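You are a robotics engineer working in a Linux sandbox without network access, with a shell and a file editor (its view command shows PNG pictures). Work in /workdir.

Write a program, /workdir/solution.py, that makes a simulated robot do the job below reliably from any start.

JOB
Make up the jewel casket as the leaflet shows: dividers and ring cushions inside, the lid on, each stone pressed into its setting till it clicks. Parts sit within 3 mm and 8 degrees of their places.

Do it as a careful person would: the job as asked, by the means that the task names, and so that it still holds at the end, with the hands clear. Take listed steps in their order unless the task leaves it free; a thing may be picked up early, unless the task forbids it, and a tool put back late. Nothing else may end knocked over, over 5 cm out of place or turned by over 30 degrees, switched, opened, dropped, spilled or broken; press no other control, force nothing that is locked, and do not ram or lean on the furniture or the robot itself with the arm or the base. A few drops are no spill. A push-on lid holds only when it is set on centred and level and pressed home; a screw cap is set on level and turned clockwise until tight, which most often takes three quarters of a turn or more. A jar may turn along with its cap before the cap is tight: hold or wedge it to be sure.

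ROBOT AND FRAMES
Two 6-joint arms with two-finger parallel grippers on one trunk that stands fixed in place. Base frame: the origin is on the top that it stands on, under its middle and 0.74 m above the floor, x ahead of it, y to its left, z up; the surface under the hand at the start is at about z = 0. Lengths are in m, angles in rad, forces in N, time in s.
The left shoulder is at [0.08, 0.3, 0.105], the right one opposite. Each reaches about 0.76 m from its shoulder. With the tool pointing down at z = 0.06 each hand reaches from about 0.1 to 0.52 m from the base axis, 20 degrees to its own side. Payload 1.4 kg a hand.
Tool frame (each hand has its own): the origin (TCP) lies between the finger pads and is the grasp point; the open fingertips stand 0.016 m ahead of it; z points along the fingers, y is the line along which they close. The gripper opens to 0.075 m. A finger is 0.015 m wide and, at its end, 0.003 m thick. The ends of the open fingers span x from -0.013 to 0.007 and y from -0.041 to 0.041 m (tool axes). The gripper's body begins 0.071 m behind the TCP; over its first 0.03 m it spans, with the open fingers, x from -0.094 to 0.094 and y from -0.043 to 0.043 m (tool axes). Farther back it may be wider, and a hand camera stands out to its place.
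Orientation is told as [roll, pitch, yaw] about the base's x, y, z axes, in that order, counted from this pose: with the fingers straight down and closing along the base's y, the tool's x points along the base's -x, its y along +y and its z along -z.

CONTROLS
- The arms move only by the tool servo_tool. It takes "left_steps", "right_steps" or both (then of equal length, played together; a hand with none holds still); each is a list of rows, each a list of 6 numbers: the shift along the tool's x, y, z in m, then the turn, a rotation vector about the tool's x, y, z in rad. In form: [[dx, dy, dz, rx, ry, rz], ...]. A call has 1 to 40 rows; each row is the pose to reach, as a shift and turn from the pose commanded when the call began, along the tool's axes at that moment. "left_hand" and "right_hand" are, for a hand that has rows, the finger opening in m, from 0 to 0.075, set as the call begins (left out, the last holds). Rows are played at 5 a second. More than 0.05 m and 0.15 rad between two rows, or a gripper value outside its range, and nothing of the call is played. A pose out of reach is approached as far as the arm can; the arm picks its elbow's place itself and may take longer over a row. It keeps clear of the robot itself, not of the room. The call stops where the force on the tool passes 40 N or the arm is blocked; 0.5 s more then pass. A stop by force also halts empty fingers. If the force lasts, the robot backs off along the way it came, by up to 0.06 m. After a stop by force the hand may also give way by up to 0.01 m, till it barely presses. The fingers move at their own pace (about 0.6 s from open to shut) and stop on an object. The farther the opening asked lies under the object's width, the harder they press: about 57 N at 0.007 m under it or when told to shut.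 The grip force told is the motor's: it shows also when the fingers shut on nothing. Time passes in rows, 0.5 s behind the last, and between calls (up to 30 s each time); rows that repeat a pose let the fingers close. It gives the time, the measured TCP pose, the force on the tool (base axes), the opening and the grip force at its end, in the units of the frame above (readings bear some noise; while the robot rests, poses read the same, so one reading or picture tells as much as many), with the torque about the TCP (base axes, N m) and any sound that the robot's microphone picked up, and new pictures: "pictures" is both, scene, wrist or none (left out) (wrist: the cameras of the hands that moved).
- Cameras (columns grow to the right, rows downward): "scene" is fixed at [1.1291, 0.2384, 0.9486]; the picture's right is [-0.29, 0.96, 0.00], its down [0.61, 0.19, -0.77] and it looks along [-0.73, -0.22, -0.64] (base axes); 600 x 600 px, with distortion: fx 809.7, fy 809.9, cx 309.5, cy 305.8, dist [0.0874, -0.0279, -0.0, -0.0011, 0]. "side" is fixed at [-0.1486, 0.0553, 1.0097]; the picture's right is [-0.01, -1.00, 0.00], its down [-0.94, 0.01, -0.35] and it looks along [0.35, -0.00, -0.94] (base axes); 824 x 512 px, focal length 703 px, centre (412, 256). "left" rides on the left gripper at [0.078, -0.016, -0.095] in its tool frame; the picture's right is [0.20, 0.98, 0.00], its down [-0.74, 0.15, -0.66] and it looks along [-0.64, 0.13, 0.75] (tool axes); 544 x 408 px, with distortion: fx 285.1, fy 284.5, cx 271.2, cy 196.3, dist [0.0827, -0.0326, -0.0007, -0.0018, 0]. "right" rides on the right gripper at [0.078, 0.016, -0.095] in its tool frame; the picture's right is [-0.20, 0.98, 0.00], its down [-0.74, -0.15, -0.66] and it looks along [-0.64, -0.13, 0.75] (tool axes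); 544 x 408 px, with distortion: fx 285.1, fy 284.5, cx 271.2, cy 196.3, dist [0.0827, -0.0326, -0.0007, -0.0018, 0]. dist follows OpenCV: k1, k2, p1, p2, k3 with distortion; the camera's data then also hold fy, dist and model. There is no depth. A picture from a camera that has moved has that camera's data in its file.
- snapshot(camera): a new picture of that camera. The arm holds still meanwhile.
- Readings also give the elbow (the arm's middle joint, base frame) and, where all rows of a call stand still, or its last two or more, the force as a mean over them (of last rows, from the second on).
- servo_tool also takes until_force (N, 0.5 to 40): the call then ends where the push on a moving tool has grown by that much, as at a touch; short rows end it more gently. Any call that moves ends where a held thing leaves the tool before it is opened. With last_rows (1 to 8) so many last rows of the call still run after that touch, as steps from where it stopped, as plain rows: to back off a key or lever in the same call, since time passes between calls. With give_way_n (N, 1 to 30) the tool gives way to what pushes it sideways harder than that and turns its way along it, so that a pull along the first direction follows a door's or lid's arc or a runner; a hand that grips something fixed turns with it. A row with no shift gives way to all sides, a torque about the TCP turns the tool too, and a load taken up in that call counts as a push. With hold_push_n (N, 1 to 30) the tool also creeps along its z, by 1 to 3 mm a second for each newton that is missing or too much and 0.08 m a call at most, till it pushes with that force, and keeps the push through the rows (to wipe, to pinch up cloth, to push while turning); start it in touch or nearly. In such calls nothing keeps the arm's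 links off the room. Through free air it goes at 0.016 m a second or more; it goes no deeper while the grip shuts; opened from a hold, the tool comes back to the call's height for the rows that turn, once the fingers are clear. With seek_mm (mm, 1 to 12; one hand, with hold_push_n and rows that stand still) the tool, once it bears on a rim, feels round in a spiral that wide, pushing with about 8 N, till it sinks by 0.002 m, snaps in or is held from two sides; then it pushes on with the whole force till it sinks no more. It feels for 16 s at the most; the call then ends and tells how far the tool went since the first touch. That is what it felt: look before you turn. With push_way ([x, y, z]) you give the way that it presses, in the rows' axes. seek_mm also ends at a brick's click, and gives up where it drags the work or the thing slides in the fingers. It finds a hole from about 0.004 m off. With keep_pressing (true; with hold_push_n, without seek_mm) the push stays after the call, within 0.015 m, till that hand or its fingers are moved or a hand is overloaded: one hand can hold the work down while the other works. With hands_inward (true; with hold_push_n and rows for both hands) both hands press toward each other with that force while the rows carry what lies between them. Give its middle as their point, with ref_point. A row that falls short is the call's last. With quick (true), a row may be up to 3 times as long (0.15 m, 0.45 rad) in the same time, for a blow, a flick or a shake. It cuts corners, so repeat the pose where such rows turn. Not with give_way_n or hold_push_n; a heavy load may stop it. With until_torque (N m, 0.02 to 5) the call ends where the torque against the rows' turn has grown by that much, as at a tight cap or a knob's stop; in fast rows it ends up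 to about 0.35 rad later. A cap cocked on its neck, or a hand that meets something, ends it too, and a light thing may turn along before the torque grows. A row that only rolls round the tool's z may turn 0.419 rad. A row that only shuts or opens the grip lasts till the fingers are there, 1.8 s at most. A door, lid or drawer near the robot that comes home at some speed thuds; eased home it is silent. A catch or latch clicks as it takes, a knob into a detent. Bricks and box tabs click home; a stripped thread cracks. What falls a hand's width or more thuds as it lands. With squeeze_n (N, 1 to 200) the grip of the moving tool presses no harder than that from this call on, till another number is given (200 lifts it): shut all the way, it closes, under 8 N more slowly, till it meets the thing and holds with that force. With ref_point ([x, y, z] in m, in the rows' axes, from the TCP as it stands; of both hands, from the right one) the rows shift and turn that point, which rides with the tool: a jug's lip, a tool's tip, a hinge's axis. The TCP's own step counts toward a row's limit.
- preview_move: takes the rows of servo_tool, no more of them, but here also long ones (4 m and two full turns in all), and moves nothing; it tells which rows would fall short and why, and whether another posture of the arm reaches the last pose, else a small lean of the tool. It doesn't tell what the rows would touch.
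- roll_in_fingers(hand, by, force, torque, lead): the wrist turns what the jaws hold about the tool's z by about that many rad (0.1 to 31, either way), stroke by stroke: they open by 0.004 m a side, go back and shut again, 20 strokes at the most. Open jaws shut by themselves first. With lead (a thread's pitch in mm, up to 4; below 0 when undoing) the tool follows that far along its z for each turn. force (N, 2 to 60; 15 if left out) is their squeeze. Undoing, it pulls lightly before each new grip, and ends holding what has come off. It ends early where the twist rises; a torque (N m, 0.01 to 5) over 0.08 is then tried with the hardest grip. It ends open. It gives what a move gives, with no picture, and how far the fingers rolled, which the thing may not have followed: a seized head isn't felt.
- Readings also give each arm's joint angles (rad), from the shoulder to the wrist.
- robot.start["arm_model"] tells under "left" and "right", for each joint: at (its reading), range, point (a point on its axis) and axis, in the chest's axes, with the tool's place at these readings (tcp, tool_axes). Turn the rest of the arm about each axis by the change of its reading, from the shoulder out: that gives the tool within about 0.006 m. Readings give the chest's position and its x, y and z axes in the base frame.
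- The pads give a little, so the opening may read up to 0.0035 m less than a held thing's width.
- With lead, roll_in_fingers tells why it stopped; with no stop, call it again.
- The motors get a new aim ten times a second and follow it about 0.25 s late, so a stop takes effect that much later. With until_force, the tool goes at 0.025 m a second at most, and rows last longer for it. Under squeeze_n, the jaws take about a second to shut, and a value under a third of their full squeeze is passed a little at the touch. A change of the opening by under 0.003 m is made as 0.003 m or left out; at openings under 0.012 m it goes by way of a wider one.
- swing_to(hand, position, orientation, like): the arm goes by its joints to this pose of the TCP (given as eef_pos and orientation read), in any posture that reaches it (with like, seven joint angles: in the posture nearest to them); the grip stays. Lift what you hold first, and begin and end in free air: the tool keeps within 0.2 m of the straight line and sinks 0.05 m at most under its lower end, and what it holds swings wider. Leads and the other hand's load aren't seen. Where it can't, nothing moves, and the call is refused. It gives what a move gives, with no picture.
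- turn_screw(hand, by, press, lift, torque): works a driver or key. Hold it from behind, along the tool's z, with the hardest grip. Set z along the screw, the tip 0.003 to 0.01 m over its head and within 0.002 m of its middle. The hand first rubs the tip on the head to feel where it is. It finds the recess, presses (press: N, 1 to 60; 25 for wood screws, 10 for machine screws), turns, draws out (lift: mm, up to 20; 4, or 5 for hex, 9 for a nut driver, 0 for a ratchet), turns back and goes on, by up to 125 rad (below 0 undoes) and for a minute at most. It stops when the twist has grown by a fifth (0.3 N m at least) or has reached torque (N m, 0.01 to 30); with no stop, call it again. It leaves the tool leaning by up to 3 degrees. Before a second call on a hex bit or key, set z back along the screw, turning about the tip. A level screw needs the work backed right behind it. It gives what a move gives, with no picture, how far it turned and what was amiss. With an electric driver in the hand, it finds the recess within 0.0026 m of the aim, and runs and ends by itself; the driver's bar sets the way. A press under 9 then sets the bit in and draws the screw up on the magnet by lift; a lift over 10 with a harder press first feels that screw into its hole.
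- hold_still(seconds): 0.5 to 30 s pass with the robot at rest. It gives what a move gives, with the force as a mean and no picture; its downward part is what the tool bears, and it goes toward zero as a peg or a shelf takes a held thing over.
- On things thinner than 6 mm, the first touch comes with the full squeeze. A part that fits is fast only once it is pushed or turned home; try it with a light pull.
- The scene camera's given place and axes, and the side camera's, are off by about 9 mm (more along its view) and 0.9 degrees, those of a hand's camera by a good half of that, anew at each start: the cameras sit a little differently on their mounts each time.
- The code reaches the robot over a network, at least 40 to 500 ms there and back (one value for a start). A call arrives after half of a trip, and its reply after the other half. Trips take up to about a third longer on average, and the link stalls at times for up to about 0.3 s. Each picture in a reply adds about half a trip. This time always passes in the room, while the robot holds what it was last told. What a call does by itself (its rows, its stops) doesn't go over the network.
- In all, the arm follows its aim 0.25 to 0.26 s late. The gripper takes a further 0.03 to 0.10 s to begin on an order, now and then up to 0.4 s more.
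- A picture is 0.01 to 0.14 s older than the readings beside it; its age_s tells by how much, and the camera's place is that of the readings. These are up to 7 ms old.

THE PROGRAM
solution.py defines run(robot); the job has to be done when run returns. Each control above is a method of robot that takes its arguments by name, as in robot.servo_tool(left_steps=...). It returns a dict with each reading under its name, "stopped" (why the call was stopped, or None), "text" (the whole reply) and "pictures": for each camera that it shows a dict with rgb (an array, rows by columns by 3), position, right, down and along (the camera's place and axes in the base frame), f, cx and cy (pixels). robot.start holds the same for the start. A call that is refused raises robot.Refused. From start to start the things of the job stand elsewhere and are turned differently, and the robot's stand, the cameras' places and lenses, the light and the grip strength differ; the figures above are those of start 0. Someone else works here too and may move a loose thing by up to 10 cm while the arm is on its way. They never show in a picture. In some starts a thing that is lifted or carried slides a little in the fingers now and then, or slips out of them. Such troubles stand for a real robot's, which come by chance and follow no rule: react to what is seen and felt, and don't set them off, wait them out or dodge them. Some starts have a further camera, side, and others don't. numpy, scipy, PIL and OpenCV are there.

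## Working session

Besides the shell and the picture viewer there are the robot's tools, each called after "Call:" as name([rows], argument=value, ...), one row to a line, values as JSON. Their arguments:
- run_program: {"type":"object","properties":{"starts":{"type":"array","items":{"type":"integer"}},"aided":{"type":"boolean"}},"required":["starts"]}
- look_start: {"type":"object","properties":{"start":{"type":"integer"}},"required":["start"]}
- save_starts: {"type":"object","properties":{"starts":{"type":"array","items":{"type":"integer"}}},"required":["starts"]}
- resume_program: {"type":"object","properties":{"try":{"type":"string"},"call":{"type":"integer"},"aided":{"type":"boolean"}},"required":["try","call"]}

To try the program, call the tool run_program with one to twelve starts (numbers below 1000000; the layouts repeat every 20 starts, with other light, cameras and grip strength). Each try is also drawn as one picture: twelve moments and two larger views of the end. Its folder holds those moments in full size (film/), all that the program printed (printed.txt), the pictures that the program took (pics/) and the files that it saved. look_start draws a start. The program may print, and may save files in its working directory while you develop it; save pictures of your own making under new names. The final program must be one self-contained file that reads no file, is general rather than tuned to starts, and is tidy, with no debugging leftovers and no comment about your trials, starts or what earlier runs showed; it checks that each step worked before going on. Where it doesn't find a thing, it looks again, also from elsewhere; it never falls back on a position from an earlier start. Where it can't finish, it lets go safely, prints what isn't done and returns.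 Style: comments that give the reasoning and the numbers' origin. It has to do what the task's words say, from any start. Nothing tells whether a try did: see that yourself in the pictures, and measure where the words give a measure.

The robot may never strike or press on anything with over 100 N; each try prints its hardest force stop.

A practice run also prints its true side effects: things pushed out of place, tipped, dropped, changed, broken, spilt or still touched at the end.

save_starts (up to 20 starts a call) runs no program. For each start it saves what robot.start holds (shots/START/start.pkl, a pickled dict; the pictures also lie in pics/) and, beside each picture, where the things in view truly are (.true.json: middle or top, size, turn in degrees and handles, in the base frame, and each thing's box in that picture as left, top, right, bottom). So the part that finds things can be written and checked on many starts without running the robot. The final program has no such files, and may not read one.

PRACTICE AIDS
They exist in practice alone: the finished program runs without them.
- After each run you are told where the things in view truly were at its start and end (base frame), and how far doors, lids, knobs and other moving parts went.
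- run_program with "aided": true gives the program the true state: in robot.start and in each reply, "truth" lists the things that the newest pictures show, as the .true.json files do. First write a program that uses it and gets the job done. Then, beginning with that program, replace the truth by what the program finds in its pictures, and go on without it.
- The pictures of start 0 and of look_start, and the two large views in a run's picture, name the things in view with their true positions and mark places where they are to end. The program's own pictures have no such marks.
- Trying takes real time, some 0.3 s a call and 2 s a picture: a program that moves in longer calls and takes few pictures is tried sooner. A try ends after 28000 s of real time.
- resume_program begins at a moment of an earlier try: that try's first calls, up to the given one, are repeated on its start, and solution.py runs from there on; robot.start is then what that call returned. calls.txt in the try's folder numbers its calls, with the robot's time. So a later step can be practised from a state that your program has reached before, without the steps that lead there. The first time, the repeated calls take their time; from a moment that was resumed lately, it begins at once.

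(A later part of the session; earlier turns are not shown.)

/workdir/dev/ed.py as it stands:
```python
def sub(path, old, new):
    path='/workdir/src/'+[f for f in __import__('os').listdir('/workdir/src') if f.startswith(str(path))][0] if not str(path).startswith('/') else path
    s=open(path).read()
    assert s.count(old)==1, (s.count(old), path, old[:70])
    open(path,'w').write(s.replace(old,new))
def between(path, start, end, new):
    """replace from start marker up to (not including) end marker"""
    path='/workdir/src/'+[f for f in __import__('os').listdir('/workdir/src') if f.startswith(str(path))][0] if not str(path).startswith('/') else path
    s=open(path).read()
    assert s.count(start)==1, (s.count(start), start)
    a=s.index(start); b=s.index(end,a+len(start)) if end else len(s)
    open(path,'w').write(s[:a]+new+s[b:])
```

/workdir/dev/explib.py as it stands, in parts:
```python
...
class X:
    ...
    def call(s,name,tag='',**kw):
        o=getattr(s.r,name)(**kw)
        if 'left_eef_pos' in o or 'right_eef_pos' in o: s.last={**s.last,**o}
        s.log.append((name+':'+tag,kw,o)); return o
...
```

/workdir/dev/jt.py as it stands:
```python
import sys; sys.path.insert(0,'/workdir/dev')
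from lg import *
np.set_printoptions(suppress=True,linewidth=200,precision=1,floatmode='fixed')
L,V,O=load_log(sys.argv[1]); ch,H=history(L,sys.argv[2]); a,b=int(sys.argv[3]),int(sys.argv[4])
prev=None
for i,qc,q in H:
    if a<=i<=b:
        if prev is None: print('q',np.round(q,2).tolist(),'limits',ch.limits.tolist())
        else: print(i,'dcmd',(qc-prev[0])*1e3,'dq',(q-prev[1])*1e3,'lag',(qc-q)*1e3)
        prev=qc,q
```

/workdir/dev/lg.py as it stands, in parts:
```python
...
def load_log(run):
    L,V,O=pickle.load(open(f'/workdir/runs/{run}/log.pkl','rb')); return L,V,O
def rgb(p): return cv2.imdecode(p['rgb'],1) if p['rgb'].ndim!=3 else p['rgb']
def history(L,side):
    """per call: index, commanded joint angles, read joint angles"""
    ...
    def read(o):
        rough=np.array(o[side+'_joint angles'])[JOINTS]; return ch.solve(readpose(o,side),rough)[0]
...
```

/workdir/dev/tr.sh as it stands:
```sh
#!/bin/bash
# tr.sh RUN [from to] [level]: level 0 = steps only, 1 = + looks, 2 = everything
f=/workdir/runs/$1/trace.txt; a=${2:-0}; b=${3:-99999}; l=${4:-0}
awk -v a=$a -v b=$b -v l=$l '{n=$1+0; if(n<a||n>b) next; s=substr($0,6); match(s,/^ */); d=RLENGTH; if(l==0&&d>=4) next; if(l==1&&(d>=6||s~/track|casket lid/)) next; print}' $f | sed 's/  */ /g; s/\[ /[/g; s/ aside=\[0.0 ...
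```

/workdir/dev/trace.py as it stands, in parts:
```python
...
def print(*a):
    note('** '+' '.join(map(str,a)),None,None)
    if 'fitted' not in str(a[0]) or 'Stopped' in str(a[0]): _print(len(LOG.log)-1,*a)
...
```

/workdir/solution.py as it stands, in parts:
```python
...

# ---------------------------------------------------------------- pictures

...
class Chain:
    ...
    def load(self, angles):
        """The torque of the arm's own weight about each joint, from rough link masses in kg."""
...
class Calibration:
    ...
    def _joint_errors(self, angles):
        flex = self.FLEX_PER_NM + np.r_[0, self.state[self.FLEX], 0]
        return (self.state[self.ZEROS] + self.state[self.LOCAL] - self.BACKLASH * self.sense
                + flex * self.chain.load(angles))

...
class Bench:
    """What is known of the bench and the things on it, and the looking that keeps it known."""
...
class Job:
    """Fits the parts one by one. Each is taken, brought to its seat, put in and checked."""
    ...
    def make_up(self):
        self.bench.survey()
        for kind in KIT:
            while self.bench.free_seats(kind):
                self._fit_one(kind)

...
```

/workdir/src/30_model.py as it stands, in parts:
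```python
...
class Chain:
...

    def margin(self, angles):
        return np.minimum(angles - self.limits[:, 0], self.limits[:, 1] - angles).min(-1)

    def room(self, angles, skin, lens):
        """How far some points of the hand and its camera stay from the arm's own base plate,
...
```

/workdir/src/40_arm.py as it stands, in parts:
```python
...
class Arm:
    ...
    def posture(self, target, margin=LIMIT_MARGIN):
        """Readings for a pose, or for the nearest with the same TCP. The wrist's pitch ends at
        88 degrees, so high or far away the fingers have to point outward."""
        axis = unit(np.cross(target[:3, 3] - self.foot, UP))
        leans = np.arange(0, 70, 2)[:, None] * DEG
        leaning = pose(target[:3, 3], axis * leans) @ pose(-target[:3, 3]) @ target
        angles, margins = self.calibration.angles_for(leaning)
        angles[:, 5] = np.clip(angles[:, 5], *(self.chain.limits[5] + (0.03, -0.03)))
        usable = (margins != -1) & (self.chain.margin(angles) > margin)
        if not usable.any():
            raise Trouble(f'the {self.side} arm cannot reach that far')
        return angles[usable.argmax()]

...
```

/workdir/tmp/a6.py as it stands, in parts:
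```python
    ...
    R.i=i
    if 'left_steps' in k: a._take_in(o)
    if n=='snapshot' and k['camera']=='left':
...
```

```bash
cd /workdir && bash dev/tr.sh 022_start56 500 800 1 | grep -v "gap want\|track\|mount\|in hand\|casket lid" | cut -c1-175; bash dev/tr.sh 022_start56 538 577 2 | grep lower | cut -c1-110
```

```text
 502 closed l d[1.2 -1.1 -0.0] r[-0.2 -0.1 -0.0] at[29 292 38] gap=34.3 width=39.0
 504 hold est[28.1 292.4 22.1] y58 t0 true[29 293 22] y-122 t0 slid=[-1.6 -0.2 2.6 -2.4 -0.5 -1.9] gap=34.3
 505 put l d[6.6 292.4 0.5] r[0.1 0.4 -32.1] at[28 292 55] seat=1
 510 hold est[21.6 -3.0 83.4] y90 t3 true[22 -3 82] y-90 t3 slid=[-0.4 -0.3 1.8 -0.0 -0.8 1.3] gap=34.3
 513 hold est[22.2 -2.8 71.7] y90 t2 true[23 -3 70] y-90 t2 slid=[0.8 -0.1 1.1 -2.8 -3.4 -3.5] gap=34.3
 577 ** cushion: it does not go in between the dividers
 579 short text=row 2 (row 2: joint 4 at its end (1 is at the shoulder); short by 0.011 m and 0.017 rad)
 579 put l d[35.7 13.9 28.1] r[1.1 1.1 0.2] at[16 14 85] seat=0
 580 short text=row 1 (row 1: joint 4 at its end (1 is at the shoulder); short by 0.012 m and 0.0 rad)
 581 short text=row 1 (row 1: joint 4 at its end (1 is at the shoulder); short by 0.01 m and 0.0 rad)
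 584 hold est[-23.2 -0.0 85.8] y90 t0 true[-23 0 85] y-90 t0 slid=[2.3 0.0 -0.6 5.1 -1.2 4.2] gap=34.3
 587 hold est[-31.2 16.3 74.3] y90 t4 true[-31 16 74] y-90 t4 slid=[-0.1 0.2 0.5 -4.4 1.9 -3.9] gap=34.3
 665 ** cushion: it does not go in between the dividers
 667 short text=row 2 (row 2: joint 4 at its end (1 is at the shoulder); short by 0.004 m and 0.0 rad)
 667 set down l d[-80.5 -242.0 57.6] r[3.5 -0.3 19.6] at[-19 17 95] tilt=0 on_mat=True
 668 short text=row 1 (row 1: joint 4 at its end (1 is at the shoulder); short by 0.011 m and 0.017 rad)
 672 hold est[63.7 260.0 55.5] y70 t1 true[64 260 55] y-110 t0 slid=[-1.4 -0.0 2.7 2.3 5.2 -4.1] gap=34.3
 687 take kind=cushion at=[60.1 260.2 21.8]
 687 pick l d[1.8 -1.0 -3.7] r[-0.0 0.0 0.0] at[62 259 64] est[60.1 260.2 21.8] y70 t0 true[61 260 22] y-110 t0 score=3.95 lean=0 gap=55.0
 692 locate kind=cushion planes=[36] cost=9 margin=32 tilt=0
 692 pick l d[-0.4 -2.8 -3.1] r[12.3 -34.7 78.2] at[60 257 65] est[60.8 260.0 22.2] y70 t0 true[61 260 22] y-110 t0 score=3.83 lean=0 gap=55.0
 697 locate kind=cushion planes=[36, 35] cost=18 margin=32 tilt=0
 697 pick l d[2.4 -0.9 1.7] r[-0.0 -0.5 -0.4] at[63 259 69] est[60.4 260.2 22.0] y70 t0 true[61 260 22] y-110 t0 score=3.95 lean=0 gap=55.0
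 703 closed l d[-0.4 0.2 0.4] r[-0.1 0.3 0.2] at[60 260 38] gap=34.3 width=39.0
 705 hold est[60.6 260.0 21.9] y70 t0 true[61 260 22] y-110 t0 slid=[-1.5 -0.1 2.5 -3.5 -0.6 -1.8] gap=34.3
 706 put l d[80.3 260.8 0.8] r[0.2 0.2 160.3] at[60 260 56] seat=0
 712 hold est[-20.8 -0.3 85.2] y-90 t1 true[-21 0 82] y90 t2 slid=[-0.8 -0.4 2.4 -2.3 10.4 -2.8] gap=34.2
 715 hold est[-21.4 -0.7 66.4] y-90 t0 true[-21 -1 64] y90 t2 slid=[1.1 -0.1 0.7 2.5 7.9 5.5] gap=34.2
 726 in l d[-0.1 0.5 12.2] r[0.2 0.0 0.0] at[-20 0 55]
 744 touch l d[-0.3 0.4 -1.6] r[0.2 0.2 0.1] at[-22 0 49] across=1.0 excess=-1.6
 746 ** cushion: fitted
 746 take kind=cushion at=[137.2 265.5 9.8]
 746 pick l d[-159.2 -265.8 22.5] r[0.1 -0.2 180.0] at[-22 0 78] est[137.2 265.5 9.8] y0 t0 true[137 273 17] y-2 t27 score=0.31 lean=0 gap=52.00000000000001
 751 locate kind=cushion planes=[28] cost=27 margin=20 tilt=28
 751 pick l d[-6.9 -13.2 -6.8] r[45.4 80.8 134.2] at[137 266 53] est[136.4 272.8 17.7] y-5 t28 true[137 273 17] y-2 t27 score=3.14 lean=24 gap=55.0
 755 short text=row 3 (row 3: joint 4 at its end (1 is at the shoulder); short by 0.008 m and 0.052 rad)
 757 locate kind=cushion planes=[36, 33] cost=48 margin=20 tilt=27
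 757 pick l d[4.7 2.3 5.4] r[-5.1 -3.4 -1.4] at[147 280 65] est[136.1 272.1 17.1] y-3 t27 true[137 273 17] y-2 t27 score=3.58 lean=24 gap=55.0
 762 ** cushion: the fingers came down on something
 767 short text=row 1 (row 1: joint 4 at its end (1 is at the shoulder); short by 0.01 m and 0.0 rad)
 767 take kind=cushion at=[136.1 272.1 17.1]
 767 pick l d[-8.2 -0.7 -9.6] r[-78.3 -74.9 -142.6] at[135 277 50] est[136.1 272.1 17.1] y-3 t27 true[137 273 17] y-2 t27 score=3.03 lean=24 gap=55.0
 768 short text=row 1 (row 1: joint 4 at its end (1 is at the shoulder); short by 0.014 m and 0.0 rad)
 769 short text=row 1 (row 1: joint 4 at its end (1 is at the shoulder); short by 0.022 m and 0.07 rad)
 772 locate kind=cushion planes=[34] cost=30 margin=24 tilt=27
 772 pick l d[-25.7 -6.6 10.3] r[18.2 -23.9 92.3] at[119 272 69] est[137.4 272.2 16.4] y-3 t27 true[136 272 17] y-1 t28 score=2.95 lean=24 gap=55.0
 775 short text=row 3 (row 3: joint 4 at its end (1 is at the shoulder); short by 0.009 m and 0.052 rad)
 777 locate kind=cushion planes=[34, 36] cost=54 margin=20 tilt=29
 777 pick l d[12.4 -1.8 1.7] r[-1.8 -7.9 -1.5] at[155 276 62] est[135.5 271.8 17.7] y-1 t29 true[136 272 17] y-1 t28 score=2.91 lean=24 gap=55.0
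 778 short text=row 1 (row 1: joint 4 at its end (1 is at the shoulder); short by 0.016 m and 0.0 rad)
 779 short text=row 1 (row 1: joint 4 at its end (1 is at the shoulder); short by 0.019 m and 0.017 rad)
 780 short text=row 1 (row 1: joint 4 at its end (1 is at the shoulder); short by 0.009 m and 0.087 rad)
 782 locate kind=cushion planes=[34, 36, 36] cost=80 margin=20 tilt=29
 782 pick l d[6.2 -1.5 6.2] r[-1.9 -7.8 -1.2] at[149 277 66] est[135.4 272.6 17.5] y-1 t29 true[136 272 17] y-1 t28 score=2.88 lean=24 gap=55.0
 783 short text=row 2 (row 2: joint 4 at its end (1 is at the shoulder); short by 0.007 m and 0.052 rad)
 784 short text=row 1 (row 1: joint 4 at its end (1 is at the shoulder); short by 0.005 m and 0.105 rad)
 785 short text=row 1 (row 1: joint 4 at its end (1 is at the shoulder); short by 0.003 m and 0.087 rad)
 786 short text=row 1 (row 1: joint 4 at its end (1 is at the shoulder); short by 0.003 m and 0.07 rad)
 787 short text=row 1 (row 1: joint 4 at its end (1 is at the shoulder); short by 0.003 m and 0.07 rad)
 788 short text=row 1 (row 1: joint 4 at its end (1 is at the shoulder); short by 0.004 m and 0.052 rad)
 789 short text=row 1 (row 1: joint 4 at its end (1 is at the shoulder); short by 0.003 m and 0.052 rad)
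 790 short text=row 1 (row 1: joint 4 at its end (1 is at the shoulder); short by 0.006 m and 0.052 rad)
 791 short text=row 1 (row 1: joint 4 at its end (1 is at the shoulder); short by 0.004 m and 0.052 rad)
 792 short text=row 1 (row 1: joint 4 at its end (1 is at the shoulder); short by 0.003 m and 0.052 rad)
 793 short text=row 1 (row 1: joint 4 at its end (1 is at the shoulder); short by 0.003 m and 0.035 rad)
 794 short text=row 1 (row 1: joint 4 at its end (1 is at the shoulder); short by 0.004 m and 0.035 rad)
 795 short text=row 1 (row 1: joint 4 at its end (1 is at the shoulder); short by 0.005 m and 0.035 rad)
 796 short text=row 1 (row 1: joint 4 at its end (1 is at the shoulder); short by 0.004 m and 0.017 rad)
 797 short text=row 1 (row 1: joint 4 at its end (1 is at the shoulder); short by 0.004 m and 0.017 rad)
 798 short text=row 1 (row 1: joint 4 at its end (1 is at the shoulder); short by 0.004 m and 0.017 rad)
 800 short text=row 1 (row 1: joint 4 at its end (1 is at the shoulder); short by 0.007 m and 0.017 rad)
 538 lower l d[-6.0 14.2 7.6] r[3.0 2.0 0.1] F[1.2 -0.4 1.3] sunk=-0.6 aside=[0.0 1.2 0.0]
 539 lower l d[-5.8 13.3 7.2] r[3.3 2.1 0.1] F[-1.5 1.6 -0.3] sunk=-0.3 aside=[-0.0 -1.2 0.0]
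 540 lower l d[-5.9 13.0 7.4] r[3.3 2.1 0.1] F[0.8 -0.4 3.3] sunk=-0.5 aside=[-0.0 -1.2 0.0]
 541 lower l d[-5.8 13.0 7.3] r[3.3 2.1 0.1] F[-0.1 0.4 3.4] sunk=-0.4 aside=[-0.0 -1.2 0.0]
 542 lower l d[-5.7 13.5 7.5] r[3.1 2.0 0.1] F[1.2 -1.4 4.4] sunk=-0.6 aside=[0.8 0.8 0.0]
 543 lower l d[-5.6 13.6 7.3] r[3.1 2.0 0.1] F[-0.1 0.0 2.6] sunk=-0.4 aside=[0.8 0.8 0.0]
 544 lower l d[-5.5 13.8 7.3] r[3.1 1.9 0.1] F[-1.1 2.1 1.7] sunk=-0.4 aside=[0.8 0.8 0.0]
 545 lower l d[-6.4 13.4 7.5] r[3.1 1.9 0.1] F[-3.3 3.3 -1.4] sunk=-0.6 aside=[-0.8 -0.8 0.0]
 546 lower l d[-6.1 13.3 7.5] r[3.1 1.9 0.1] F[-0.9 1.6 0.0] sunk=-0.5 aside=[-0.8 -0.8 0.0]
 547 lower l d[-6.2 13.2 7.4] r[3.0 1.9 0.0] F[-1.0 2.7 0.9] sunk=-0.4 aside=[-0.8 -0.8 0.0]
 548 lower l d[-5.8 13.1 7.4] r[3.0 1.9 -0.0] F[-0.3 -1.8 3.7] sunk=-0.4 aside=[-0.8 0.8 0.0]
 549 lower l d[-5.8 13.1 7.3] r[3.0 1.9 -0.0] F[0.5 -1.1 2.9] sunk=-0.3 aside=[-0.8 0.8 0.0]
 550 lower l d[-5.8 13.1 7.3] r[3.0 1.9 -0.0] F[0.9 -0.7 2.7] sunk=-0.3 aside=[-0.8 0.8 0.0]
 551 lower l d[-5.8 13.5 7.1] r[3.0 2.0 0.0] F[-1.0 2.5 1.5] sunk=-0.1 aside=[0.8 -0.8 0.0]
 552 lower l d[-5.6 13.5 7.2] r[3.0 1.9 0.0] F[-0.8 2.1 1.4] sunk=-0.2 aside=[0.8 -0.8 0.0]
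 553 lower l d[-5.6 13.4 7.2] r[3.0 1.9 0.0] F[-0.4 1.7 1.0] sunk=-0.2 aside=[0.8 -0.8 0.0]
 554 lower l d[-5.2 13.6 7.3] r[3.0 1.9 -0.1] F[-1.5 0.3 1.7] sunk=-0.4 aside=[2.5 0.0 0.0]
 555 lower l d[-5.2 13.6 7.1] r[3.0 1.9 -0.1] F[-0.8 0.6 1.5] sunk=-0.2 aside=[2.5 0.0 0.0]
 556 lower l d[-5.2 13.6 7.1] r[3.0 1.9 -0.1] F[-0.4 -0.7 1.5] sunk=-0.2 aside=[2.5 0.0 0.0]
 557 lower l d[-5.8 13.2 7.2] r[2.6 1.7 0.0] F[1.3 -1.6 3.9] sunk=-0.2 aside=[-2.5 0.0 0.0]
 558 lower l d[-6.1 13.0 6.9] r[2.7 1.7 -0.0] F[-1.3 1.8 2.9] sunk=0.0 aside=[-2.5 0.0 0.0]
 559 lower l d[-6.1 12.8 7.1] r[2.7 1.7 -0.0] F[1.1 0.0 3.2] sunk=-0.2 aside=[-2.5 0.0 0.0]
 560 lower l d[-6.0 13.3 7.2] r[2.6 1.6 0.1] F[0.5 -1.8 4.2] sunk=-0.3 aside=[0.0 2.5 0.0]
 561 lower l d[-5.8 13.4 7.1] r[2.7 1.6 0.2] F[-0.1 0.3 3.1] sunk=-0.2 aside=[0.0 2.5 0.0]
 562 lower l d[-5.8 13.4 7.1] r[2.7 1.6 0.2] F[0.4 -0.4 3.4] sunk=-0.2 aside=[0.0 2.5 0.0]
 563 lower l d[-5.8 12.7 7.2] r[3.2 1.9 0.2] F[-1.9 3.4 1.2] sunk=-0.3 aside=[-0.0 -2.5 0.0]
 564 lower l d[-5.7 12.6 7.3] r[3.1 2.0 0.0] F[-0.8 2.2 1.7] sunk=-0.4 aside=[-0.0 -2.5 0.0]
 565 lower l d[-5.5 12.6 7.3] r[3.2 2.0 0.0] F[-1.6 2.6 1.7] sunk=-0.4 aside=[-0.0 -2.5 0.0]
 566 lower l d[-5.0 13.0 7.3] r[2.9 1.9 -0.1] F[1.0 -2.1 2.8] sunk=-0.4 aside=[1.8 1.8 0.0]
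 567 lower l d[-4.9 13.3 7.1] r[2.6 1.8 -0.0] F[1.2 -4.7 4.7] sunk=-0.1 aside=[1.8 1.8 0.0]
 568 lower l d[-4.9 13.4 7.0] r[2.6 1.8 -0.0] F[-0.1 -1.7 4.1] sunk=-0.0 aside=[1.8 1.8 0.0]
 569 lower l d[-5.7 13.1 7.1] r[2.6 1.8 0.0] F[-1.0 1.9 1.6] sunk=-0.2 aside=[-1.8 -1.8 0.0]
 570 lower l d[-5.9 12.8 7.0] r[2.6 1.7 0.0] F[-1.1 1.7 1.9] sunk=-0.0 aside=[-1.8 -1.8 0.0]
 571 lower l d[-5.9 12.4 7.3] r[2.8 1.7 0.0] F[-0.5 2.1 1.2] sunk=-0.4 aside=[-1.8 -1.8 0.0]
 572 lower l d[-5.9 13.1 7.1] r[2.8 1.8 0.2] F[0.1 -0.8 4.2] sunk=-0.2 aside=[-1.8 1.8 0.0]
 573 lower l d[-5.6 13.3 7.2] r[2.7 1.7 0.3] F[0.0 -1.5 2.9] sunk=-0.2 aside=[-1.8 1.8 0.0]
 574 lower l d[-5.4 13.2 6.8] r[2.6 1.7 0.2] F[0.0 -2.4 4.8] sunk=0.1 aside=[-1.8 1.8 0.0]
 575 lower l d[-5.0 12.8 7.2] r[3.1 1.9 -0.0] F[-2.4 2.6 2.0] sunk=-0.3 aside=[1.8 -1.8 0.0]
 576 lower l d[-4.9 12.7 7.2] r[3.1 1.9 -0.0] F[-2.5 1.5 2.5] sunk=-0.3 aside=[1.8 -1.8 0.0]
 577 lower l d[-4.9 12.7 7.2] r[3.1 1.9 -0.0] F[-2.0 1.7 1.8] sunk=-0.3 aside=[1.8 -1.8 0.0]
```

```bash
cd /workdir && bash dev/tr.sh 022_start56 505 524 2 | grep -v "gap want\|mount\|in hand\|casket lid" | cut -c1-130; python3 dev/jt.py 022_start56 left 504 522 | sed 's/  */ /g'; python3 - <<'E'
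import sys; sys.path.insert(0,'/workdir/dev')
from lg import *
L,V,O=load_log('022_start56')
for i in (506,507,508,511,514): print(i,L[i][0],len(L[i][1].get('left_steps',[])),L[i][2]['text'][:260].replace('\n',' | '))
E
```

```text
 505 put l d[6.6 292.4 0.5] r[0.1 0.4 -32.1] at[28 292 55] seat=1
 510 track l d[0.4 -0.1 0.2] r[-0.1 -0.0 0.1] at[23 -2 99] n=101 share=0.97
 510 hold est[21.6 -3.0 83.4] y90 t3 true[22 -3 82] y-90 t3 slid=[-0.4 -0.3 1.8 -0.0 -0.8 1.3] gap=34.3
 513 track l d[0.5 0.3 0.3] r[-0.0 -0.1 0.0] at[24 -2 87] n=100 share=0.98
 513 hold est[22.2 -2.8 71.7] y90 t2 true[23 -3 70] y-90 t2 slid=[0.8 -0.1 1.1 -2.8 -3.4 -3.5] gap=34.3
 514 lower l d[-0.8 0.4 26.3] r[-0.3 -0.0 0.1] F[-1.9 2.9 -2.4] sunk=4.6
 515 lower l d[-0.8 -0.1 26.3] r[-0.3 -0.1 0.0] F[-0.5 0.7 -0.5] sunk=0.0
 516 lower l d[-1.0 0.5 24.3] r[-0.1 0.1 -0.0] F[-0.3 1.7 -0.7] sunk=2.0
 517 lower l d[-0.2 -0.7 20.7] r[0.0 0.2 -0.0] F[-3.3 6.7 -2.9] sunk=3.6
 518 lower l d[-1.5 2.6 16.7] r[0.9 0.7 -0.0] F[1.8 -4.8 0.8] sunk=4.0
 519 lower l d[-5.2 10.4 14.3] r[2.6 1.3 0.0] F[-4.1 5.1 -2.2] sunk=2.3
 520 lower l d[-7.2 14.3 12.8] r[2.9 1.4 -0.3] F[3.3 -5.3 0.8] sunk=1.5
 521 lower l d[-8.0 15.0 12.1] r[2.8 1.3 -0.0] F[1.1 -1.5 0.9] sunk=0.7
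 522 lower l d[-7.3 14.3 13.4] r[2.5 1.1 -0.0] F[0.0 1.3 -0.9] sunk=-1.3
 523 lower l d[-7.5 14.7 10.3] r[2.7 1.3 0.0] F[1.5 -2.1 0.7] sunk=1.8
 524 lower l d[-7.8 15.0 8.8] r[2.7 1.2 0.0] F[2.1 -4.5 1.8] sunk=1.5
q [0.49, 0.07, 2.01, 0.96, 1.58, -0.11] limits [[-2.58309, 3.01942], [-1.53589, 2.05949], [0.03491, 3.05433], [-1.53589, 1.53589], [0.03491, 3.10669], [-2.05949, 2.05949]]
506 dcmd [ -2.6 -35.1 -205.6 240.7 -0.0 -2.6] dq [ -4.0 -37.2 -201.6 240.7 0.1 -1.0] lag [-0.2 0.2 -6.7 1.8 -3.5 -6.3]
507 dcmd [ 535.9 772.4 -1122.1 263.0 -7.0 1093.6] dq [ 537.5 784.1 -1156.2 219.7 -8.6 1088.5] lag [ -1.8 -11.5 27.5 45.1 -1.9 -1.2]
508 dcmd [ 1.0 16.4 49.1 35.4 1.8 5.7] dq [ 1.7 13.9 61.8 11.8 -0.2 6.2] lag [-2.6 -9.0 14.8 68.8 0.2 -1.7]
511 dcmd [ 3.9 40.9 -20.1 31.9 5.7 -0.4] dq [ 0.5 26.7 -10.4 -2.5 4.8 3.1] lag [ 0.8 5.1 5.0 103.2 1.0 -5.1]
514 dcmd [ 3.0 9.7 -4.5 20.1 -0.6 -2.3] dq [ 3.6 0.1 31.3 3.5 -2.5 -1.0] lag [ 0.2 14.7 -30.7 119.8 2.9 -6.5]
515 dcmd [ -1.0 0.3 10.3 -10.6 -0.6 -2.6] dq [ 1.2 1.9 -3.7 0.7 1.6 -1.0] lag [ -2.0 13.1 -16.7 108.5 0.8 -8.0]
516 dcmd [ -2.1 -1.3 13.3 -11.0 -1.5 -1.9] dq [-1.4 0.3 8.0 -4.2 -1.0 -1.1] lag [ -2.7 11.5 -11.3 101.7 0.2 -8.8]
517 dcmd [ -0.9 0.4 9.6 -10.8 0.7 -0.7] dq [-0.4 11.8 -6.7 -2.3 -0.7 -1.2] lag [-3.2 0.1 5.0 93.1 1.7 -8.2]
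518 dcmd [ -0.2 -11.1 29.1 -20.2 2.5 0.6] dq [-3.3 -0.8 19.8 -0.9 -0.2 -1.5] lag [ -0.1 -10.1 14.3 73.9 4.4 -6.2]
519 dcmd [ 1.4 -13.9 31.8 -37.5 2.8 1.8] dq [ 1.0 -12.5 33.9 10.5 8.1 1.8] lag [ 0.2 -11.5 12.3 26.0 -0.9 -6.3]
520 dcmd [ -0.0 -31.4 58.7 -59.8 3.5 -0.7] dq [ 0.7 -22.2 46.3 -20.1 2.4 -6.2] lag [ -0.6 -20.8 24.7 -13.7 0.2 -0.7]
521 dcmd [ 0.2 -2.6 10.0 -8.1 0.4 5.6] dq [ 0.5 -10.6 21.4 -12.3 -0.7 7.4] lag [ -0.8 -12.8 13.3 -9.5 1.3 -2.6]
522 dcmd [ 0.3 -1.1 7.3 -6.3 -0.3 0.7] dq [-0.6 -1.7 -3.3 -1.4 0.5 -0.9] lag [ 0.1 -12.2 23.9 -14.4 0.5 -1.0]
506 servo_tool 4 time_s: 585.6 | left_eef_pos: [0.293, 0.1842, 0.1172] | left_orientation: [0.019, -0.096, -0.592] | left_ft_force: [-1.5, 0.5, -2.0] | left_moment: [-0.02, -0.03, 0.0] | left_finger_gap: 0.0343 | left_gripper_force: 17.1 | left_joint angles: [0.485, 0.031, 0.0, 1.813, 1.201
507 servo_tool 10 time_s: 588.3 | left_eef_pos: [0.2824, -0.1337, 0.131] | left_orientation: [-0.209, -0.138, -0.026] | left_ft_force: [-0.4, 1.6, -0.4] | left_moment: [-0.19, -0.06, -0.01] | left_finger_gap: 0.0343 | left_gripper_force: 16.8 | left_joint angles: [1.021, 0.819, 0.0, 0.651, 1
508 servo_tool 2 time_s: 589.3 | left_eef_pos: [0.2749, -0.1234, 0.1079] | left_orientation: [-0.136, -0.089, -0.03] | left_ft_force: [0.0, 1.5, -1.5] | left_moment: [-0.23, -0.14, 0.02] | left_finger_gap: 0.0343 | left_gripper_force: 16.4 | left_joint angles: [1.025, 0.831, 0.0, 0.717, 1.4
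511 servo_tool 2 time_s: 592.0 | left_eef_pos: [0.2766, -0.1253, 0.0983] | left_orientation: [-0.122, -0.085, -0.028] | left_ft_force: [0.6, -1.0, -0.6] | left_moment: [-0.27, -0.18, -0.04] | left_finger_gap: 0.0343 | left_gripper_force: 16.9 | left_joint angles: [1.025, 0.857, 0.0, 0.707, 
514 servo_tool 1 time_s: 594.5 | left_eef_pos: [0.2713, -0.1206, 0.0904] | left_orientation: [-0.094, -0.064, -0.035] | left_ft_force: [-1.9, 2.9, -2.4] | left_moment: [-0.29, -0.18, 0.02] | left_finger_gap: 0.0343 | left_gripper_force: 16.8 | left_joint angles: [1.028, 0.857, 0.0, 0.738, 1
```

```bash
cd /workdir && sed -n 120,190p src/30_model.py; cat > dev/lim.py <<'E'
import sys,glob; sys.path.insert(0,'/workdir/dev')
from lg import *
np.set_printoptions(suppress=True,linewidth=200,precision=3)
for run in sys.argv[1:]:
    L,V,O=load_log(run)
    for side in ('left','right'):
        ch,H=history(L,side)
        qc=np.array([h[1] for h in H]); q=np.array([h[2] for h in H]); lag=qc-q
        k=lag[:,3].argmax()
        big=(lag[:,3]>0.04)&(q[:,3]>1.3)
        print(run,side,'max read j3 %.3f'%q[:,3].max(),'max lag %.3f at q %.3f call %d'%(lag[k,3],q[k,3],H[k][0]),'n big',big.sum(),'q there',np.percentile(q[big,3],[0,50,100]) if big.any() else '')
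E
python3 dev/lim.py 022_start5{3,4,5,6,7,8,9} 020_start{7,9,10,11} 021_start12 019_start6
```

```text
    def __init__(self, chain):
        self.chain = chain
        self.base = np.eye(4)
        self.state = np.zeros(28)
        self.covariance = np.diag(np.r_[
            np.array([30, 30, 5]) * MM, np.array([0.3, 0.7, 6]) * DEG,
            np.array([0.6, 0.9, 0.9, 2.5, 2.0, 2.2]) * DEG,
            np.array([0.6, 0.8, 1.0]) * MM, np.full(3, 0.3 * DEG),
            np.array([0.04, 0.1, 0.2, 0.25]) * DEG, self.LOCAL_SPREAD] ** 2)
        self.sense = np.zeros(6)  # the side of its backlash that each joint last drove on

    def travel(self, change):
        """The further the joints have turned, the less of the local errors still holds."""
        self.sense = np.clip(self.sense + change / 0.003, -1, 1)
        keep = np.ones(28)
        keep[self.LOCAL] = np.exp(-np.linalg.norm(change) / 0.8 - 0.01)
        self.state *= keep
        self.covariance *= np.outer(keep, keep)
        self.covariance[self.LOCAL, self.LOCAL] += np.diag(
            (1 - keep[self.LOCAL] ** 2) * self.LOCAL_SPREAD ** 2)

    def _joint_errors(self, angles):
        flex = self.FLEX_PER_NM + np.r_[0, self.state[self.FLEX], 0]
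        return (self.state[self.ZEROS] + self.state[self.LOCAL] - self.BACKLASH * self.sense
                + flex * self.chain.load(angles))

    def ends(self):
        return self.base @ from_twist(self.state[self.BASE]), from_twist(self.state[self.FLANGE])

    def tool(self, angles):
        """The true pose of the tool in the bench frame at these readings."""
        base, flange = self.ends()
        return base @ self.chain.forward(angles + self._joint_errors(angles))[0] @ flange

    def angles_for(self, targets, seed=None):
        """The readings at which the tool truly has these poses, and how far the joints then are
        from their ends (-1 for a pose that is too far away)."""
        base, flange = self.ends()
        angles, found = self.chain.solve(inverse(base) @ targets @ inverse(flange), seed)
        angles = angles - self._joint_errors(angles - self.state[self.ZEROS])
        return angles, np.where(found, self.chain.margin(angles), -1.0)

    def _slope(self, angles):
        """How each state moves the hand, as a twist in the bench frame."""
        base, _ = self.ends()
        tool, axes, points = self.chain.forward(angles + self._joint_errors(angles))
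        joints = carry_twist(base) @ np.r_[np.cross(points, axes).T, axes.T]
        return np.hstack([carry_twist(base), joints, carry_twist(base @ tool),
                          (joints * self.chain.load(angles))[:, 1:5], joints])

    def doubt(self, angles):
        """The covariance of the hand's pose, as a twist in the bench frame."""
        slope = self._slope(angles)
        return slope @ self.covariance @ slope.T

    def correct(self, angles, fit):
        """Takes in a fit of the bench that was made with the doubt above as its covariance.

        Where the bench seems shifted one way, the hand is off the other way. The fit has
        already weighed the picture against the prediction, so its result is passed on to the
        states in full.
        """
        slope = self._slope(angles)
        doubt = slope @ self.covariance @ slope.T
        gain = self.covariance @ slope.T @ np.linalg.inv(doubt)
        self.state -= gain @ to_twist(fit.place)
        self.covariance -= gain @ (doubt - fit.covariance) @ gain.T
022_start53 left max read j3 1.517 max lag 0.026 at q 1.338 call 728 n big 0 q there 
022_start53 right max read j3 1.520 max lag 0.043 at q 1.494 call 855 n big 1 q there [1.494 1.494 1.494]
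022_start54 left max read j3 1.532 max lag 0.021 at q 1.452 call 367 n big 0 q there 
022_start54 right max read j3 1.521 max lag 0.044 at q 1.000 call 685 n big 0 q there 
022_start55 left max read j3 1.513 max lag 0.021 at q 1.184 call 240 n big 0 q there 
022_start55 right max read j3 1.523 max lag 0.021 at q 1.336 call 598 n big 0 q there 
022_start56 left max read j3 1.495 max lag 2.447 at q 0.980 call 828 n big 141 q there [1.3   1.377 1.495]
022_start56 right max read j3 1.526 max lag 0.022 at q 1.131 call 79 n big 0 q there 
022_start57 left max read j3 1.520 max lag 0.024 at q 1.238 call 246 n big 0 q there 
022_start57 right max read j3 1.513 max lag 0.023 at q 1.024 call 865 n big 0 q there 
022_start58 left max read j3 1.522 max lag 0.027 at q 1.356 call 157 n big 0 q there 
022_start58 right max read j3 1.534 max lag 0.024 at q 1.319 call 651 n big 0 q there 
022_start59 left max read j3 1.528 max lag 2.156 at q 1.415 call 543 n big 3 q there [1.406 1.41  1.415]
022_start59 right max read j3 1.536 max lag 0.031 at q 1.474 call 464 n big 0 q there 
020_start7 left max read j3 1.497 max lag 0.008 at q 1.484 call 413 n big 0 q there 
020_start7 right max read j3 1.526 max lag 0.024 at q 1.128 call 250 n big 0 q there 
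020_start9 left max read j3 1.495 max lag 0.230 at q 1.441 call 1058 n big 16 q there [1.3   1.391 1.492]
020_start9 right max read j3 1.531 max lag 0.015 at q 1.525 call 742 n big 0 q there 
020_start10 left max read j3 1.525 max lag 0.028 at q 1.288 call 550 n big 0 q there 
020_start10 right max read j3 1.513 max lag 0.035 at q 1.491 call 1100 n big 0 q there 
020_start11 left max read j3 1.470 max lag 0.001 at q 1.411 call 9 n big 0 q there 
020_start11 right max read j3 1.508 max lag 0.034 at q 1.378 call 311 n big 0 q there 
021_start12 left max read j3 1.521 max lag 0.031 at q 1.481 call 492 n big 0 q there 
021_start12 right max read j3 1.502 max lag 0.022 at q 1.228 call 1017 n big 0 q there 
019_start6 left max read j3 1.521 max lag 0.069 at q 0.941 call 835 n big 0 q there 
019_start6 right max read j3 1.506 max lag 0.014 at q 1.329 call 614 n big 0 q there 
```

```bash
cd /workdir && cat > dev/replay.py <<'E'
"""replay(run, hook, until): runs that try's own solution.py against its logged replies. hook(job_module, job, i) after each call."""
import sys,pickle,types,io,os,cv2,numpy as np
class Stop(BaseException): pass
def replay(run,hook,until=10**9,source=None):
    L,V,O=pickle.load(open(f'/workdir/runs/{run}/log.pkl','rb'))
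    m=types.ModuleType('sol'); exec(compile(open(source or f'/workdir/runs/{run}/solution.py').read(),'sol','exec'),m.__dict__)
    def dec(o):
        o=dict(o); o['pictures']={h:dict(p,rgb=cv2.imdecode(p['rgb'],1)) if 'rgb' in p else p for h,p in (o.get('pictures') or {}).items()}; return o
    class R:
        class Refused(Exception): pass
        start=dec(L[0][2]); i=0
        def __getattr__(s,n):
            def f(**k):
                if J: hook(m,J[0],R.i)
                R.i+=1
                if R.i>=len(L) or R.i>until: raise Stop
                assert L[R.i][0]==n,(R.i,n,L[R.i][0])
                return dec(L[R.i][2])
            return f
    J=[]; m.note=lambda *a,**k:None; m.print=lambda *a:None; m.Bench.look=m._look
    try:
        job=m.Job(R()); J.append(job); job.make_up()
    except Stop: pass
    return m,J[0],L
E
cat > tmp/r1.py <<'E'
import sys; sys.path.insert(0,'/workdir/dev')
from replay import *
np.set_printoptions(suppress=True,linewidth=200,precision=3)
run=sys.argv[1]; best={}
def hook(m,job,i):
    for a in job.bench.arms:
        e=a.calibration._joint_errors(a.angles); z=a.calibration.state[6:12]
        best.setdefault(a.side,[]).append((i,a.angles[3],e[3],z[3],a.aim[3]))
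m,job,L=replay(run,hook,int(sys.argv[2]))
for a in job.bench.arms:
    B=np.array(best[a.side]); z=a.calibration.state[6:12]
    k=np.argsort(-(B[:,1]+B[:,2]))[:4]
    print(run,a.side,'zeros deg',np.degrees(z),'top true j3',[(int(B[j,0]),round(B[j,1],3),round(B[j,1]+B[j,2],3),round(B[j,1]+z[3],3)) for j in k])
E
(python3 tmp/r1.py 022_start56 830 & python3 tmp/r1.py 020_start9 1100; wait; python3 tmp/r1.py 022_start59 600 & python3 tmp/r1.py 022_start58 700; wait) 2>&1 | sed 's/np.float64//g'
```

```text
022_start56 right zeros deg [ 0.0  0.8 -0.3 -2.8  0.8  0.1] top true j3 [(422, (1.524), (1.478), (1.475)), (13, (1.519), (1.472), (1.469)), (11, (1.519), (1.472), (1.469)), (12, (1.519), (1.472), (1.469))]
022_start56 left zeros deg [-0.0 -0.2  0.6  5.5 -0.8  1.8] top true j3 [(288, (1.458), (1.559), (1.555)), (260, (1.456), (1.557), (1.553)), (668, (1.456), (1.556), (1.552)), (667, (1.455), (1.555), (1.552))]
020_start9 right zeros deg [ 0.0  0.5 -0.1 -2.4 -0.9  0.4] top true j3 [(748, (1.531), (1.485), (1.488)), (743, (1.526), (1.482), (1.484)), (742, (1.525), (1.481), (1.483)), (744, (1.526), (1.481), (1.484))]
020_start9 left zeros deg [-0.0 -1.0  0.9  1.9 -0.4 -2.6] top true j3 [(297, (1.495), (1.533), (1.528)), (227, (1.49), (1.527), (1.524)), (1027, (1.492), (1.527), (1.525)), (925, (1.467), (1.497), (1.5))]
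022_start59 right zeros deg [-0.1 -0.5  0.0  1.1 -0.1 -3.4] top true j3 [(487, (1.511), (1.526), (1.53)), (600, (1.49), (1.508), (1.51)), (484, (1.481), (1.496), (1.501)), (466, (1.48), (1.495), (1.499))]
022_start59 left zeros deg [-0.1  0.5 -0.7  3.7 -1.0 -0.7] top true j3 [(395, (1.467), (1.527), (1.532)), (600, (1.46), (1.527), (1.525)), (599, (1.46), (1.527), (1.525)), (595, (1.442), (1.512), (1.507))]
022_start58 right zeros deg [-0.0 -0.2  0.2 -3.4 -0.7 -4.5] top true j3 [(611, (1.534), (1.476), (1.475)), (9, (1.508), (1.455), (1.448)), (11, (1.506), (1.455), (1.447)), (10, (1.506), (1.454), (1.447))]
022_start58 left zeros deg [ 0.0  0.3  0.3 -1.4 -0.4  1.0] top true j3 [(142, (1.522), (1.5), (1.497)), (144, (1.52), (1.5), (1.496)), (143, (1.52), (1.499), (1.496)), (370, (1.51), (1.487), (1.485))]
```

```bash
cd /workdir && grep -n "chain.margin\|chain.limits\|\.margin(" src/*.py && python3 - <<'E'
import sys; sys.path.insert(0,'dev')
from ed import *
sub(30,'''    def margin(self, angles):
        return np.minimum(angles - self.limits[:, 0], self.limits[:, 1] - angles).min(-1)

''','')
sub(30,'''    def angles_for(self, targets, seed=None):''','''    def limits(self):
        """The lowest and the highest readings. The stated range binds both the readings, which
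        the robot will not command beyond it, and the true angles, which meet a stop there."""
        low, high = self.chain.limits.T
        return low - np.minimum(self.state[self.ZEROS], 0), high - np.maximum(self.state[self.ZEROS], 0)

    def margin(self, angles):
        low, high = self.limits()
        return np.minimum(angles - low, high - angles).min(-1)

    def angles_for(self, targets, seed=None):''')
sub(30,"np.where(found, self.chain.margin(angles), -1.0)","np.where(found, self.margin(angles), -1.0)")
sub(40,'''        angles[:, 5] = np.clip(angles[:, 5], *(self.chain.limits[5] + (0.03, -0.03)))
        usable = (margins != -1) & (self.chain.margin(angles) > margin)''','''        low, high = self.calibration.limits()
        angles[:, 5] = np.clip(angles[:, 5], low[5] + 0.03, high[5] - 0.03)
        usable = (margins != -1) & (self.calibration.margin(angles) > margin)''')
E
bash dev/tr.sh 022_start59 205 256 2 | grep -v "gap want\|track\|mount\|in hand\|casket lid" | cut -c1-130;  bash dev/tr.sh 022_start59 752 812 2 | grep -v "gap want\|track\|mount\|in hand\|casket lid" | cut -c1-170
```

```text
src/30_model.py:160:        return angles, np.where(found, self.chain.margin(angles), -1.0)
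src/40_arm.py:104:        angles[:, 5] = np.clip(angles[:, 5], *(self.chain.limits[5] + (0.03, -0.03)))
src/40_arm.py:105:        usable = (margins != -1) & (self.chain.margin(angles) > margin)
 205 locate kind=short divider tilt=0.0 n=129 share=0.81 q=0.74
 205 pick l d[-0.7 1.1 2.5] r[0.0 0.0 -0.2] at[21 191 67] est[10.2 190.1 22.8] y-180 t0 true[10 190 23] y0 t0 score=3.38 lean=0 ga
 207 lower l d[-1.0 0.1 7.0] r[0.1 0.0 -0.1] F[0.1 -0.5 -0.1] sunk=3.3
 208 lower l d[-0.3 -0.1 4.1] r[0.2 0.3 0.1] F[-2.5 0.7 -1.2] sunk=2.9
 209 lower l d[0.1 -0.3 2.2] r[-0.0 -0.0 0.0] F[0.5 -0.9 -0.9] sunk=1.8
 210 lower l d[0.5 0.1 1.4] r[-0.0 -0.1 0.1] F[0.3 -0.8 1.2] sunk=0.8
 211 lower l d[-0.9 0.4 0.7] r[0.1 0.1 0.1] F[-0.5 -0.1 -0.8] sunk=0.7
 212 lower l d[-0.4 0.2 0.1] r[-0.0 -0.1 0.0] F[0.0 1.1 0.6] sunk=0.6
 214 closed l d[-0.2 0.1 0.2] r[-0.0 -0.1 0.0] at[22 190 35] gap=2.2 width=3.0
 216 hold est[10.5 190.1 22.9] y-180 t0 true[10 190 23] y0 t0 slid=[0.2 0.1 -0.3 0.0 -1.1 -0.0] gap=2.2
 217 put l d[10.3 169.3 12.0] r[0.1 0.2 0.2] at[22 191 51] seat=1
 222 hold est[-0.3 21.5 87.0] y-180 t0 true[-1 22 87] y0 t0 slid=[0.5 -0.1 -1.0 0.2 0.4 -0.0] gap=2.2
 225 hold est[0.3 20.8 67.4] y180 t0 true[0 21 68] y0 t0 slid=[0.5 -0.1 -0.8 0.2 0.5 -0.0] gap=2.2
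 226 lower l d[-0.5 0.0 5.2] r[0.1 0.6 0.0] F[2.0 -2.4 0.8] sunk=4.3
 227 lower l d[-1.1 0.3 0.8] r[0.3 0.1 -0.2] F[2.7 -2.4 0.4] sunk=4.4
 228 lower l d[-0.2 -0.5 -1.9] r[-0.1 -0.1 -0.1] F[0.6 -1.0 0.2] sunk=2.7
 229 wall l d[1.0 0.2 -2.8] r[0.0 -0.0 0.0] F[0.3 -1.5 1.0]
 230 wall l d[-0.3 -0.7 -3.1] r[0.0 -0.4 -0.0] F[1.4 -1.6 0.8]
 231 wall l d[-0.8 -1.0 -3.2] r[-0.2 -0.6 0.1] F[1.4 -0.3 0.4]
 232 wall l d[-1.3 -0.8 -3.1] r[-0.2 -0.6 0.1] F[0.6 1.4 -0.8]
 233 lower l d[0.6 -1.3 -0.7] r[0.3 -0.3 0.0] F[-0.8 1.7 -1.0] sunk=1.7
 237 lower l d[1.6 -2.0 2.9] r[-0.3 0.3 0.1] F[3.2 -1.3 3.0] sunk=-1.1
 238 lower l d[1.0 -1.6 3.2] r[-0.3 -0.5 0.1] F[-0.2 1.5 2.8] sunk=-1.3
 239 lower l d[0.8 -1.9 2.9] r[-0.4 -0.4 0.1] F[1.1 1.5 3.9] sunk=-1.0
 240 lower l d[1.0 -2.1 2.7] r[-0.1 -0.0 -0.1] F[0.4 0.3 3.1] sunk=-0.8
 241 lower l d[0.9 -1.9 2.6] r[-0.3 -0.1 -0.1] F[1.8 -1.0 5.2] sunk=-0.8 aside=[0.0 1.2 0.0]
 242 lower l d[0.3 -1.6 2.8] r[-0.8 -0.4 -0.0] F[3.1 -2.0 5.3] sunk=-1.0 aside=[0.0 1.2 0.0]
 243 lower l d[0.6 -0.4 2.4] r[-0.8 -0.1 0.2] F[1.8 -1.2 3.9] sunk=-0.6 aside=[0.0 1.2 0.0]
 244 lower l d[0.2 -1.1 2.5] r[-0.8 -0.2 0.2] F[1.8 1.1 3.9] sunk=-0.7 aside=[-0.0 -1.2 -0.0]
 245 lower l d[0.3 -1.1 2.6] r[-0.7 -0.1 0.2] F[1.9 0.9 3.8] sunk=-0.7 aside=[-0.0 -1.2 -0.0]
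 246 lower l d[0.3 -1.1 2.6] r[-0.7 -0.1 0.2] F[1.4 0.9 3.3] sunk=-0.7 aside=[-0.0 -1.2 -0.0]
 247 lower l d[0.7 -1.1 2.5] r[-1.0 -0.1 -0.2] F[2.0 -2.4 6.2] sunk=-0.6 aside=[0.0 2.4 0.0]
 248 lower l d[0.0 -0.8 2.9] r[-1.3 -0.5 -0.2] F[2.6 -1.9 4.9] sunk=-1.0 aside=[0.0 2.4 0.0]
 249 lower l d[-0.2 -0.6 2.7] r[-1.1 -0.5 -0.0] F[1.1 0.3 4.8] sunk=-0.9 aside=[0.0 2.4 0.0]
 250 lower l d[0.1 -1.2 3.0] r[-0.6 -0.2 0.2] F[1.8 1.0 4.3] sunk=-1.1 aside=[-0.0 -2.4 -0.0]
 251 lower l d[0.2 -1.4 2.9] r[-0.5 -0.2 0.2] F[1.3 1.0 3.3] sunk=-1.0 aside=[-0.0 -2.4 -0.0]
 252 lower l d[-0.2 -1.8 2.6] r[-0.4 -0.2 -0.0] F[3.0 -1.1 3.2] sunk=-0.7 aside=[-0.0 -2.4 -0.0]
 252 ** short divider: it does not go into its slots
 254 put l d[-1.2 -2.8 70.1] r[0.5 -2.4 -0.0] at[9 19 109] seat=1
 752 lower r d[-0.6 1.2 6.4] r[0.1 0.2 0.2] F[0.9 2.9 0.6] sunk=4.1
 753 lower r d[-0.9 -1.6 2.9] r[0.1 -0.1 0.2] F[0.9 4.9 2.0] sunk=3.5
 754 lower r d[0.0 -0.1 4.0] r[0.1 -0.1 -0.1] F[-0.8 -1.4 -0.3] sunk=-1.1
 755 lower r d[0.0 0.3 1.1] r[0.3 -0.0 -0.1] F[1.5 5.1 1.5] sunk=1.8
 756 lower r d[-0.1 0.4 0.6] r[0.1 0.1 -0.1] F[0.8 2.2 0.6] sunk=0.6
 757 lower r d[-0.0 0.3 0.4] r[0.1 0.1 -0.1] F[0.6 0.6 0.2] sunk=0.2
 758 press r d[-0.2 -0.0 1.0] r[0.1 0.1 -0.1] F[0.6 0.7 5.1] force=3 heard=
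 759 press r d[-0.6 -0.0 0.2] r[0.1 0.3 -0.0] F[0.4 2.6 11.6] force=8 heard=
 760 !! heard=snap
 760 press r d[-1.0 -0.2 -2.0] r[-0.0 0.3 0.2] F[-0.9 -2.9 13.0] force=13 heard=snap
 760 in r d[-1.0 -0.2 -2.0] r[-0.0 0.3 0.2] at[-29 49 67]
 766 done est[-28.4 49.7 56.1] y90 t0 true[-29 50 56] y-137 t0 miss=0.9
 766 ** turquoise: fitted
 766 take kind=turquoise at=[-13.2 -326.5 7.0]
 766 pick r d[-14.9 375.9 46.5] r[0.1 0.4 -119.7] at[-28 49 97] est[-13.2 -326.5 7.0] y0 t0 true[-13 -327 7] y29 t132 score=3.85 lean=0 gap=30.0
 771 locate kind=turquoise planes=[36] cost=16 margin=43 tilt=139
 771 pick r d[-1.4 7.2 -0.2] r[-18.4 -84.7 103.5] at[-13 -327 47] est[-12.5 -325.9 7.1] y121 t139 true[-13 -327 7] y29 t132 score=-1.41 lean=102 gap=21.0
 776 locate kind=turquoise planes=[36, 36] cost=23 margin=73 tilt=130
 776 pick r d[-2.1 2.3 -0.4] r[1.3 -9.9 1.2] at[-13 -332 47] est[-13.1 -326.6 7.3] y108 t130 true[-13 -327 7] y29 t132 score=-0.87 lean=90 gap=30.0
 781 locate kind=turquoise planes=[36, 36, 36] cost=27 margin=97 tilt=133
 781 pick r d[-0.3 0.2 2.2] r[-2.1 -0.6 -2.8] at[-10 -335 49] est[-12.9 -326.6 7.2] y111 t133 true[-13 -327 7] y29 t132 score=-0.92 lean=90 gap=30.0
 783 lower r d[0.3 -0.1 8.1] r[-0.0 -0.0 0.5] F[0.5 0.1 0.9] sunk=2.7
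 784 lower r d[0.7 -0.4 7.7] r[-0.1 -0.1 0.3] F[1.4 0.6 3.3] sunk=0.4
 785 lower r d[1.2 -0.5 8.0] r[0.2 -0.2 -0.1] F[2.5 -1.4 5.9] sunk=-0.3
 786 lower r d[0.9 -0.1 7.1] r[-0.1 -0.6 -0.1] F[0.7 0.9 7.8] sunk=0.6
 787 lower r d[1.4 -0.3 7.1] r[-0.3 -0.3 -0.4] F[1.3 -0.5 6.3] sunk=0.0
 787 ** turquoise: the fingers came down on something
 790 short text=row 2 (row 2: joint 4 at its end (1 is at the shoulder); short by 0.005 m and 0.017 rad)
 790 take kind=turquoise at=[-12.9 -326.6 7.2]
 790 pick r d[4.3 -2.6 61.3] r[18.9 15.0 12.4] at[-10 -334 111] est[-12.9 -326.6 7.2] y111 t133 true[-13 -327 7] y29 t132 score=-1.13 lean=114 gap=30.0
 795 locate kind=turquoise planes=[36] cost=18 margin=44 tilt=140
 795 pick r d[-0.6 3.0 -1.6] r[21.0 7.6 -46.4] at[-14 -327 48] est[-12.7 -325.7 7.1] y120 t140 true[-13 -327 7] y29 t132 score=-1.61 lean=126 gap=30.0
 800 locate kind=turquoise planes=[36, 36] cost=33 margin=86 tilt=139
 800 pick r d[-1.2 2.1 4.7] r[10.1 65.3 -161.6] at[-14 -330 53] est[-12.3 -325.8 7.0] y115 t139 true[-13 -327 7] y29 t132 score=-1.38 lean=114 gap=30.0
 806 locate kind=turquoise planes=[36, 36, 36] cost=39 margin=130 tilt=138
 806 pick r d[0.8 0.9 1.7] r[0.2 0.1 1.2] at[-13 -332 51] est[-12.9 -326.5 7.3] y114 t138 true[-13 -327 7] y29 t132 score=-1.14 lean=114 gap=30.0
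 808 lower r d[-0.3 0.1 9.4] r[0.1 0.2 -0.4] F[0.3 0.0 0.5] sunk=2.0
 809 lower r d[-0.1 -0.1 6.5] r[0.3 0.2 0.1] F[0.0 0.2 0.9] sunk=3.0
 810 lower r d[0.1 -0.3 3.5] r[0.2 -0.3 0.1] F[0.6 0.7 -0.2] sunk=2.9
 811 lower r d[-0.8 0.2 0.8] r[-0.0 -0.1 -0.4] F[1.1 -0.8 0.1] sunk=2.7
 812 lower r d[-0.7 0.3 0.6] r[0.0 -0.0 -0.2] F[-1.0 -1.2 2.0] sunk=0.2
```

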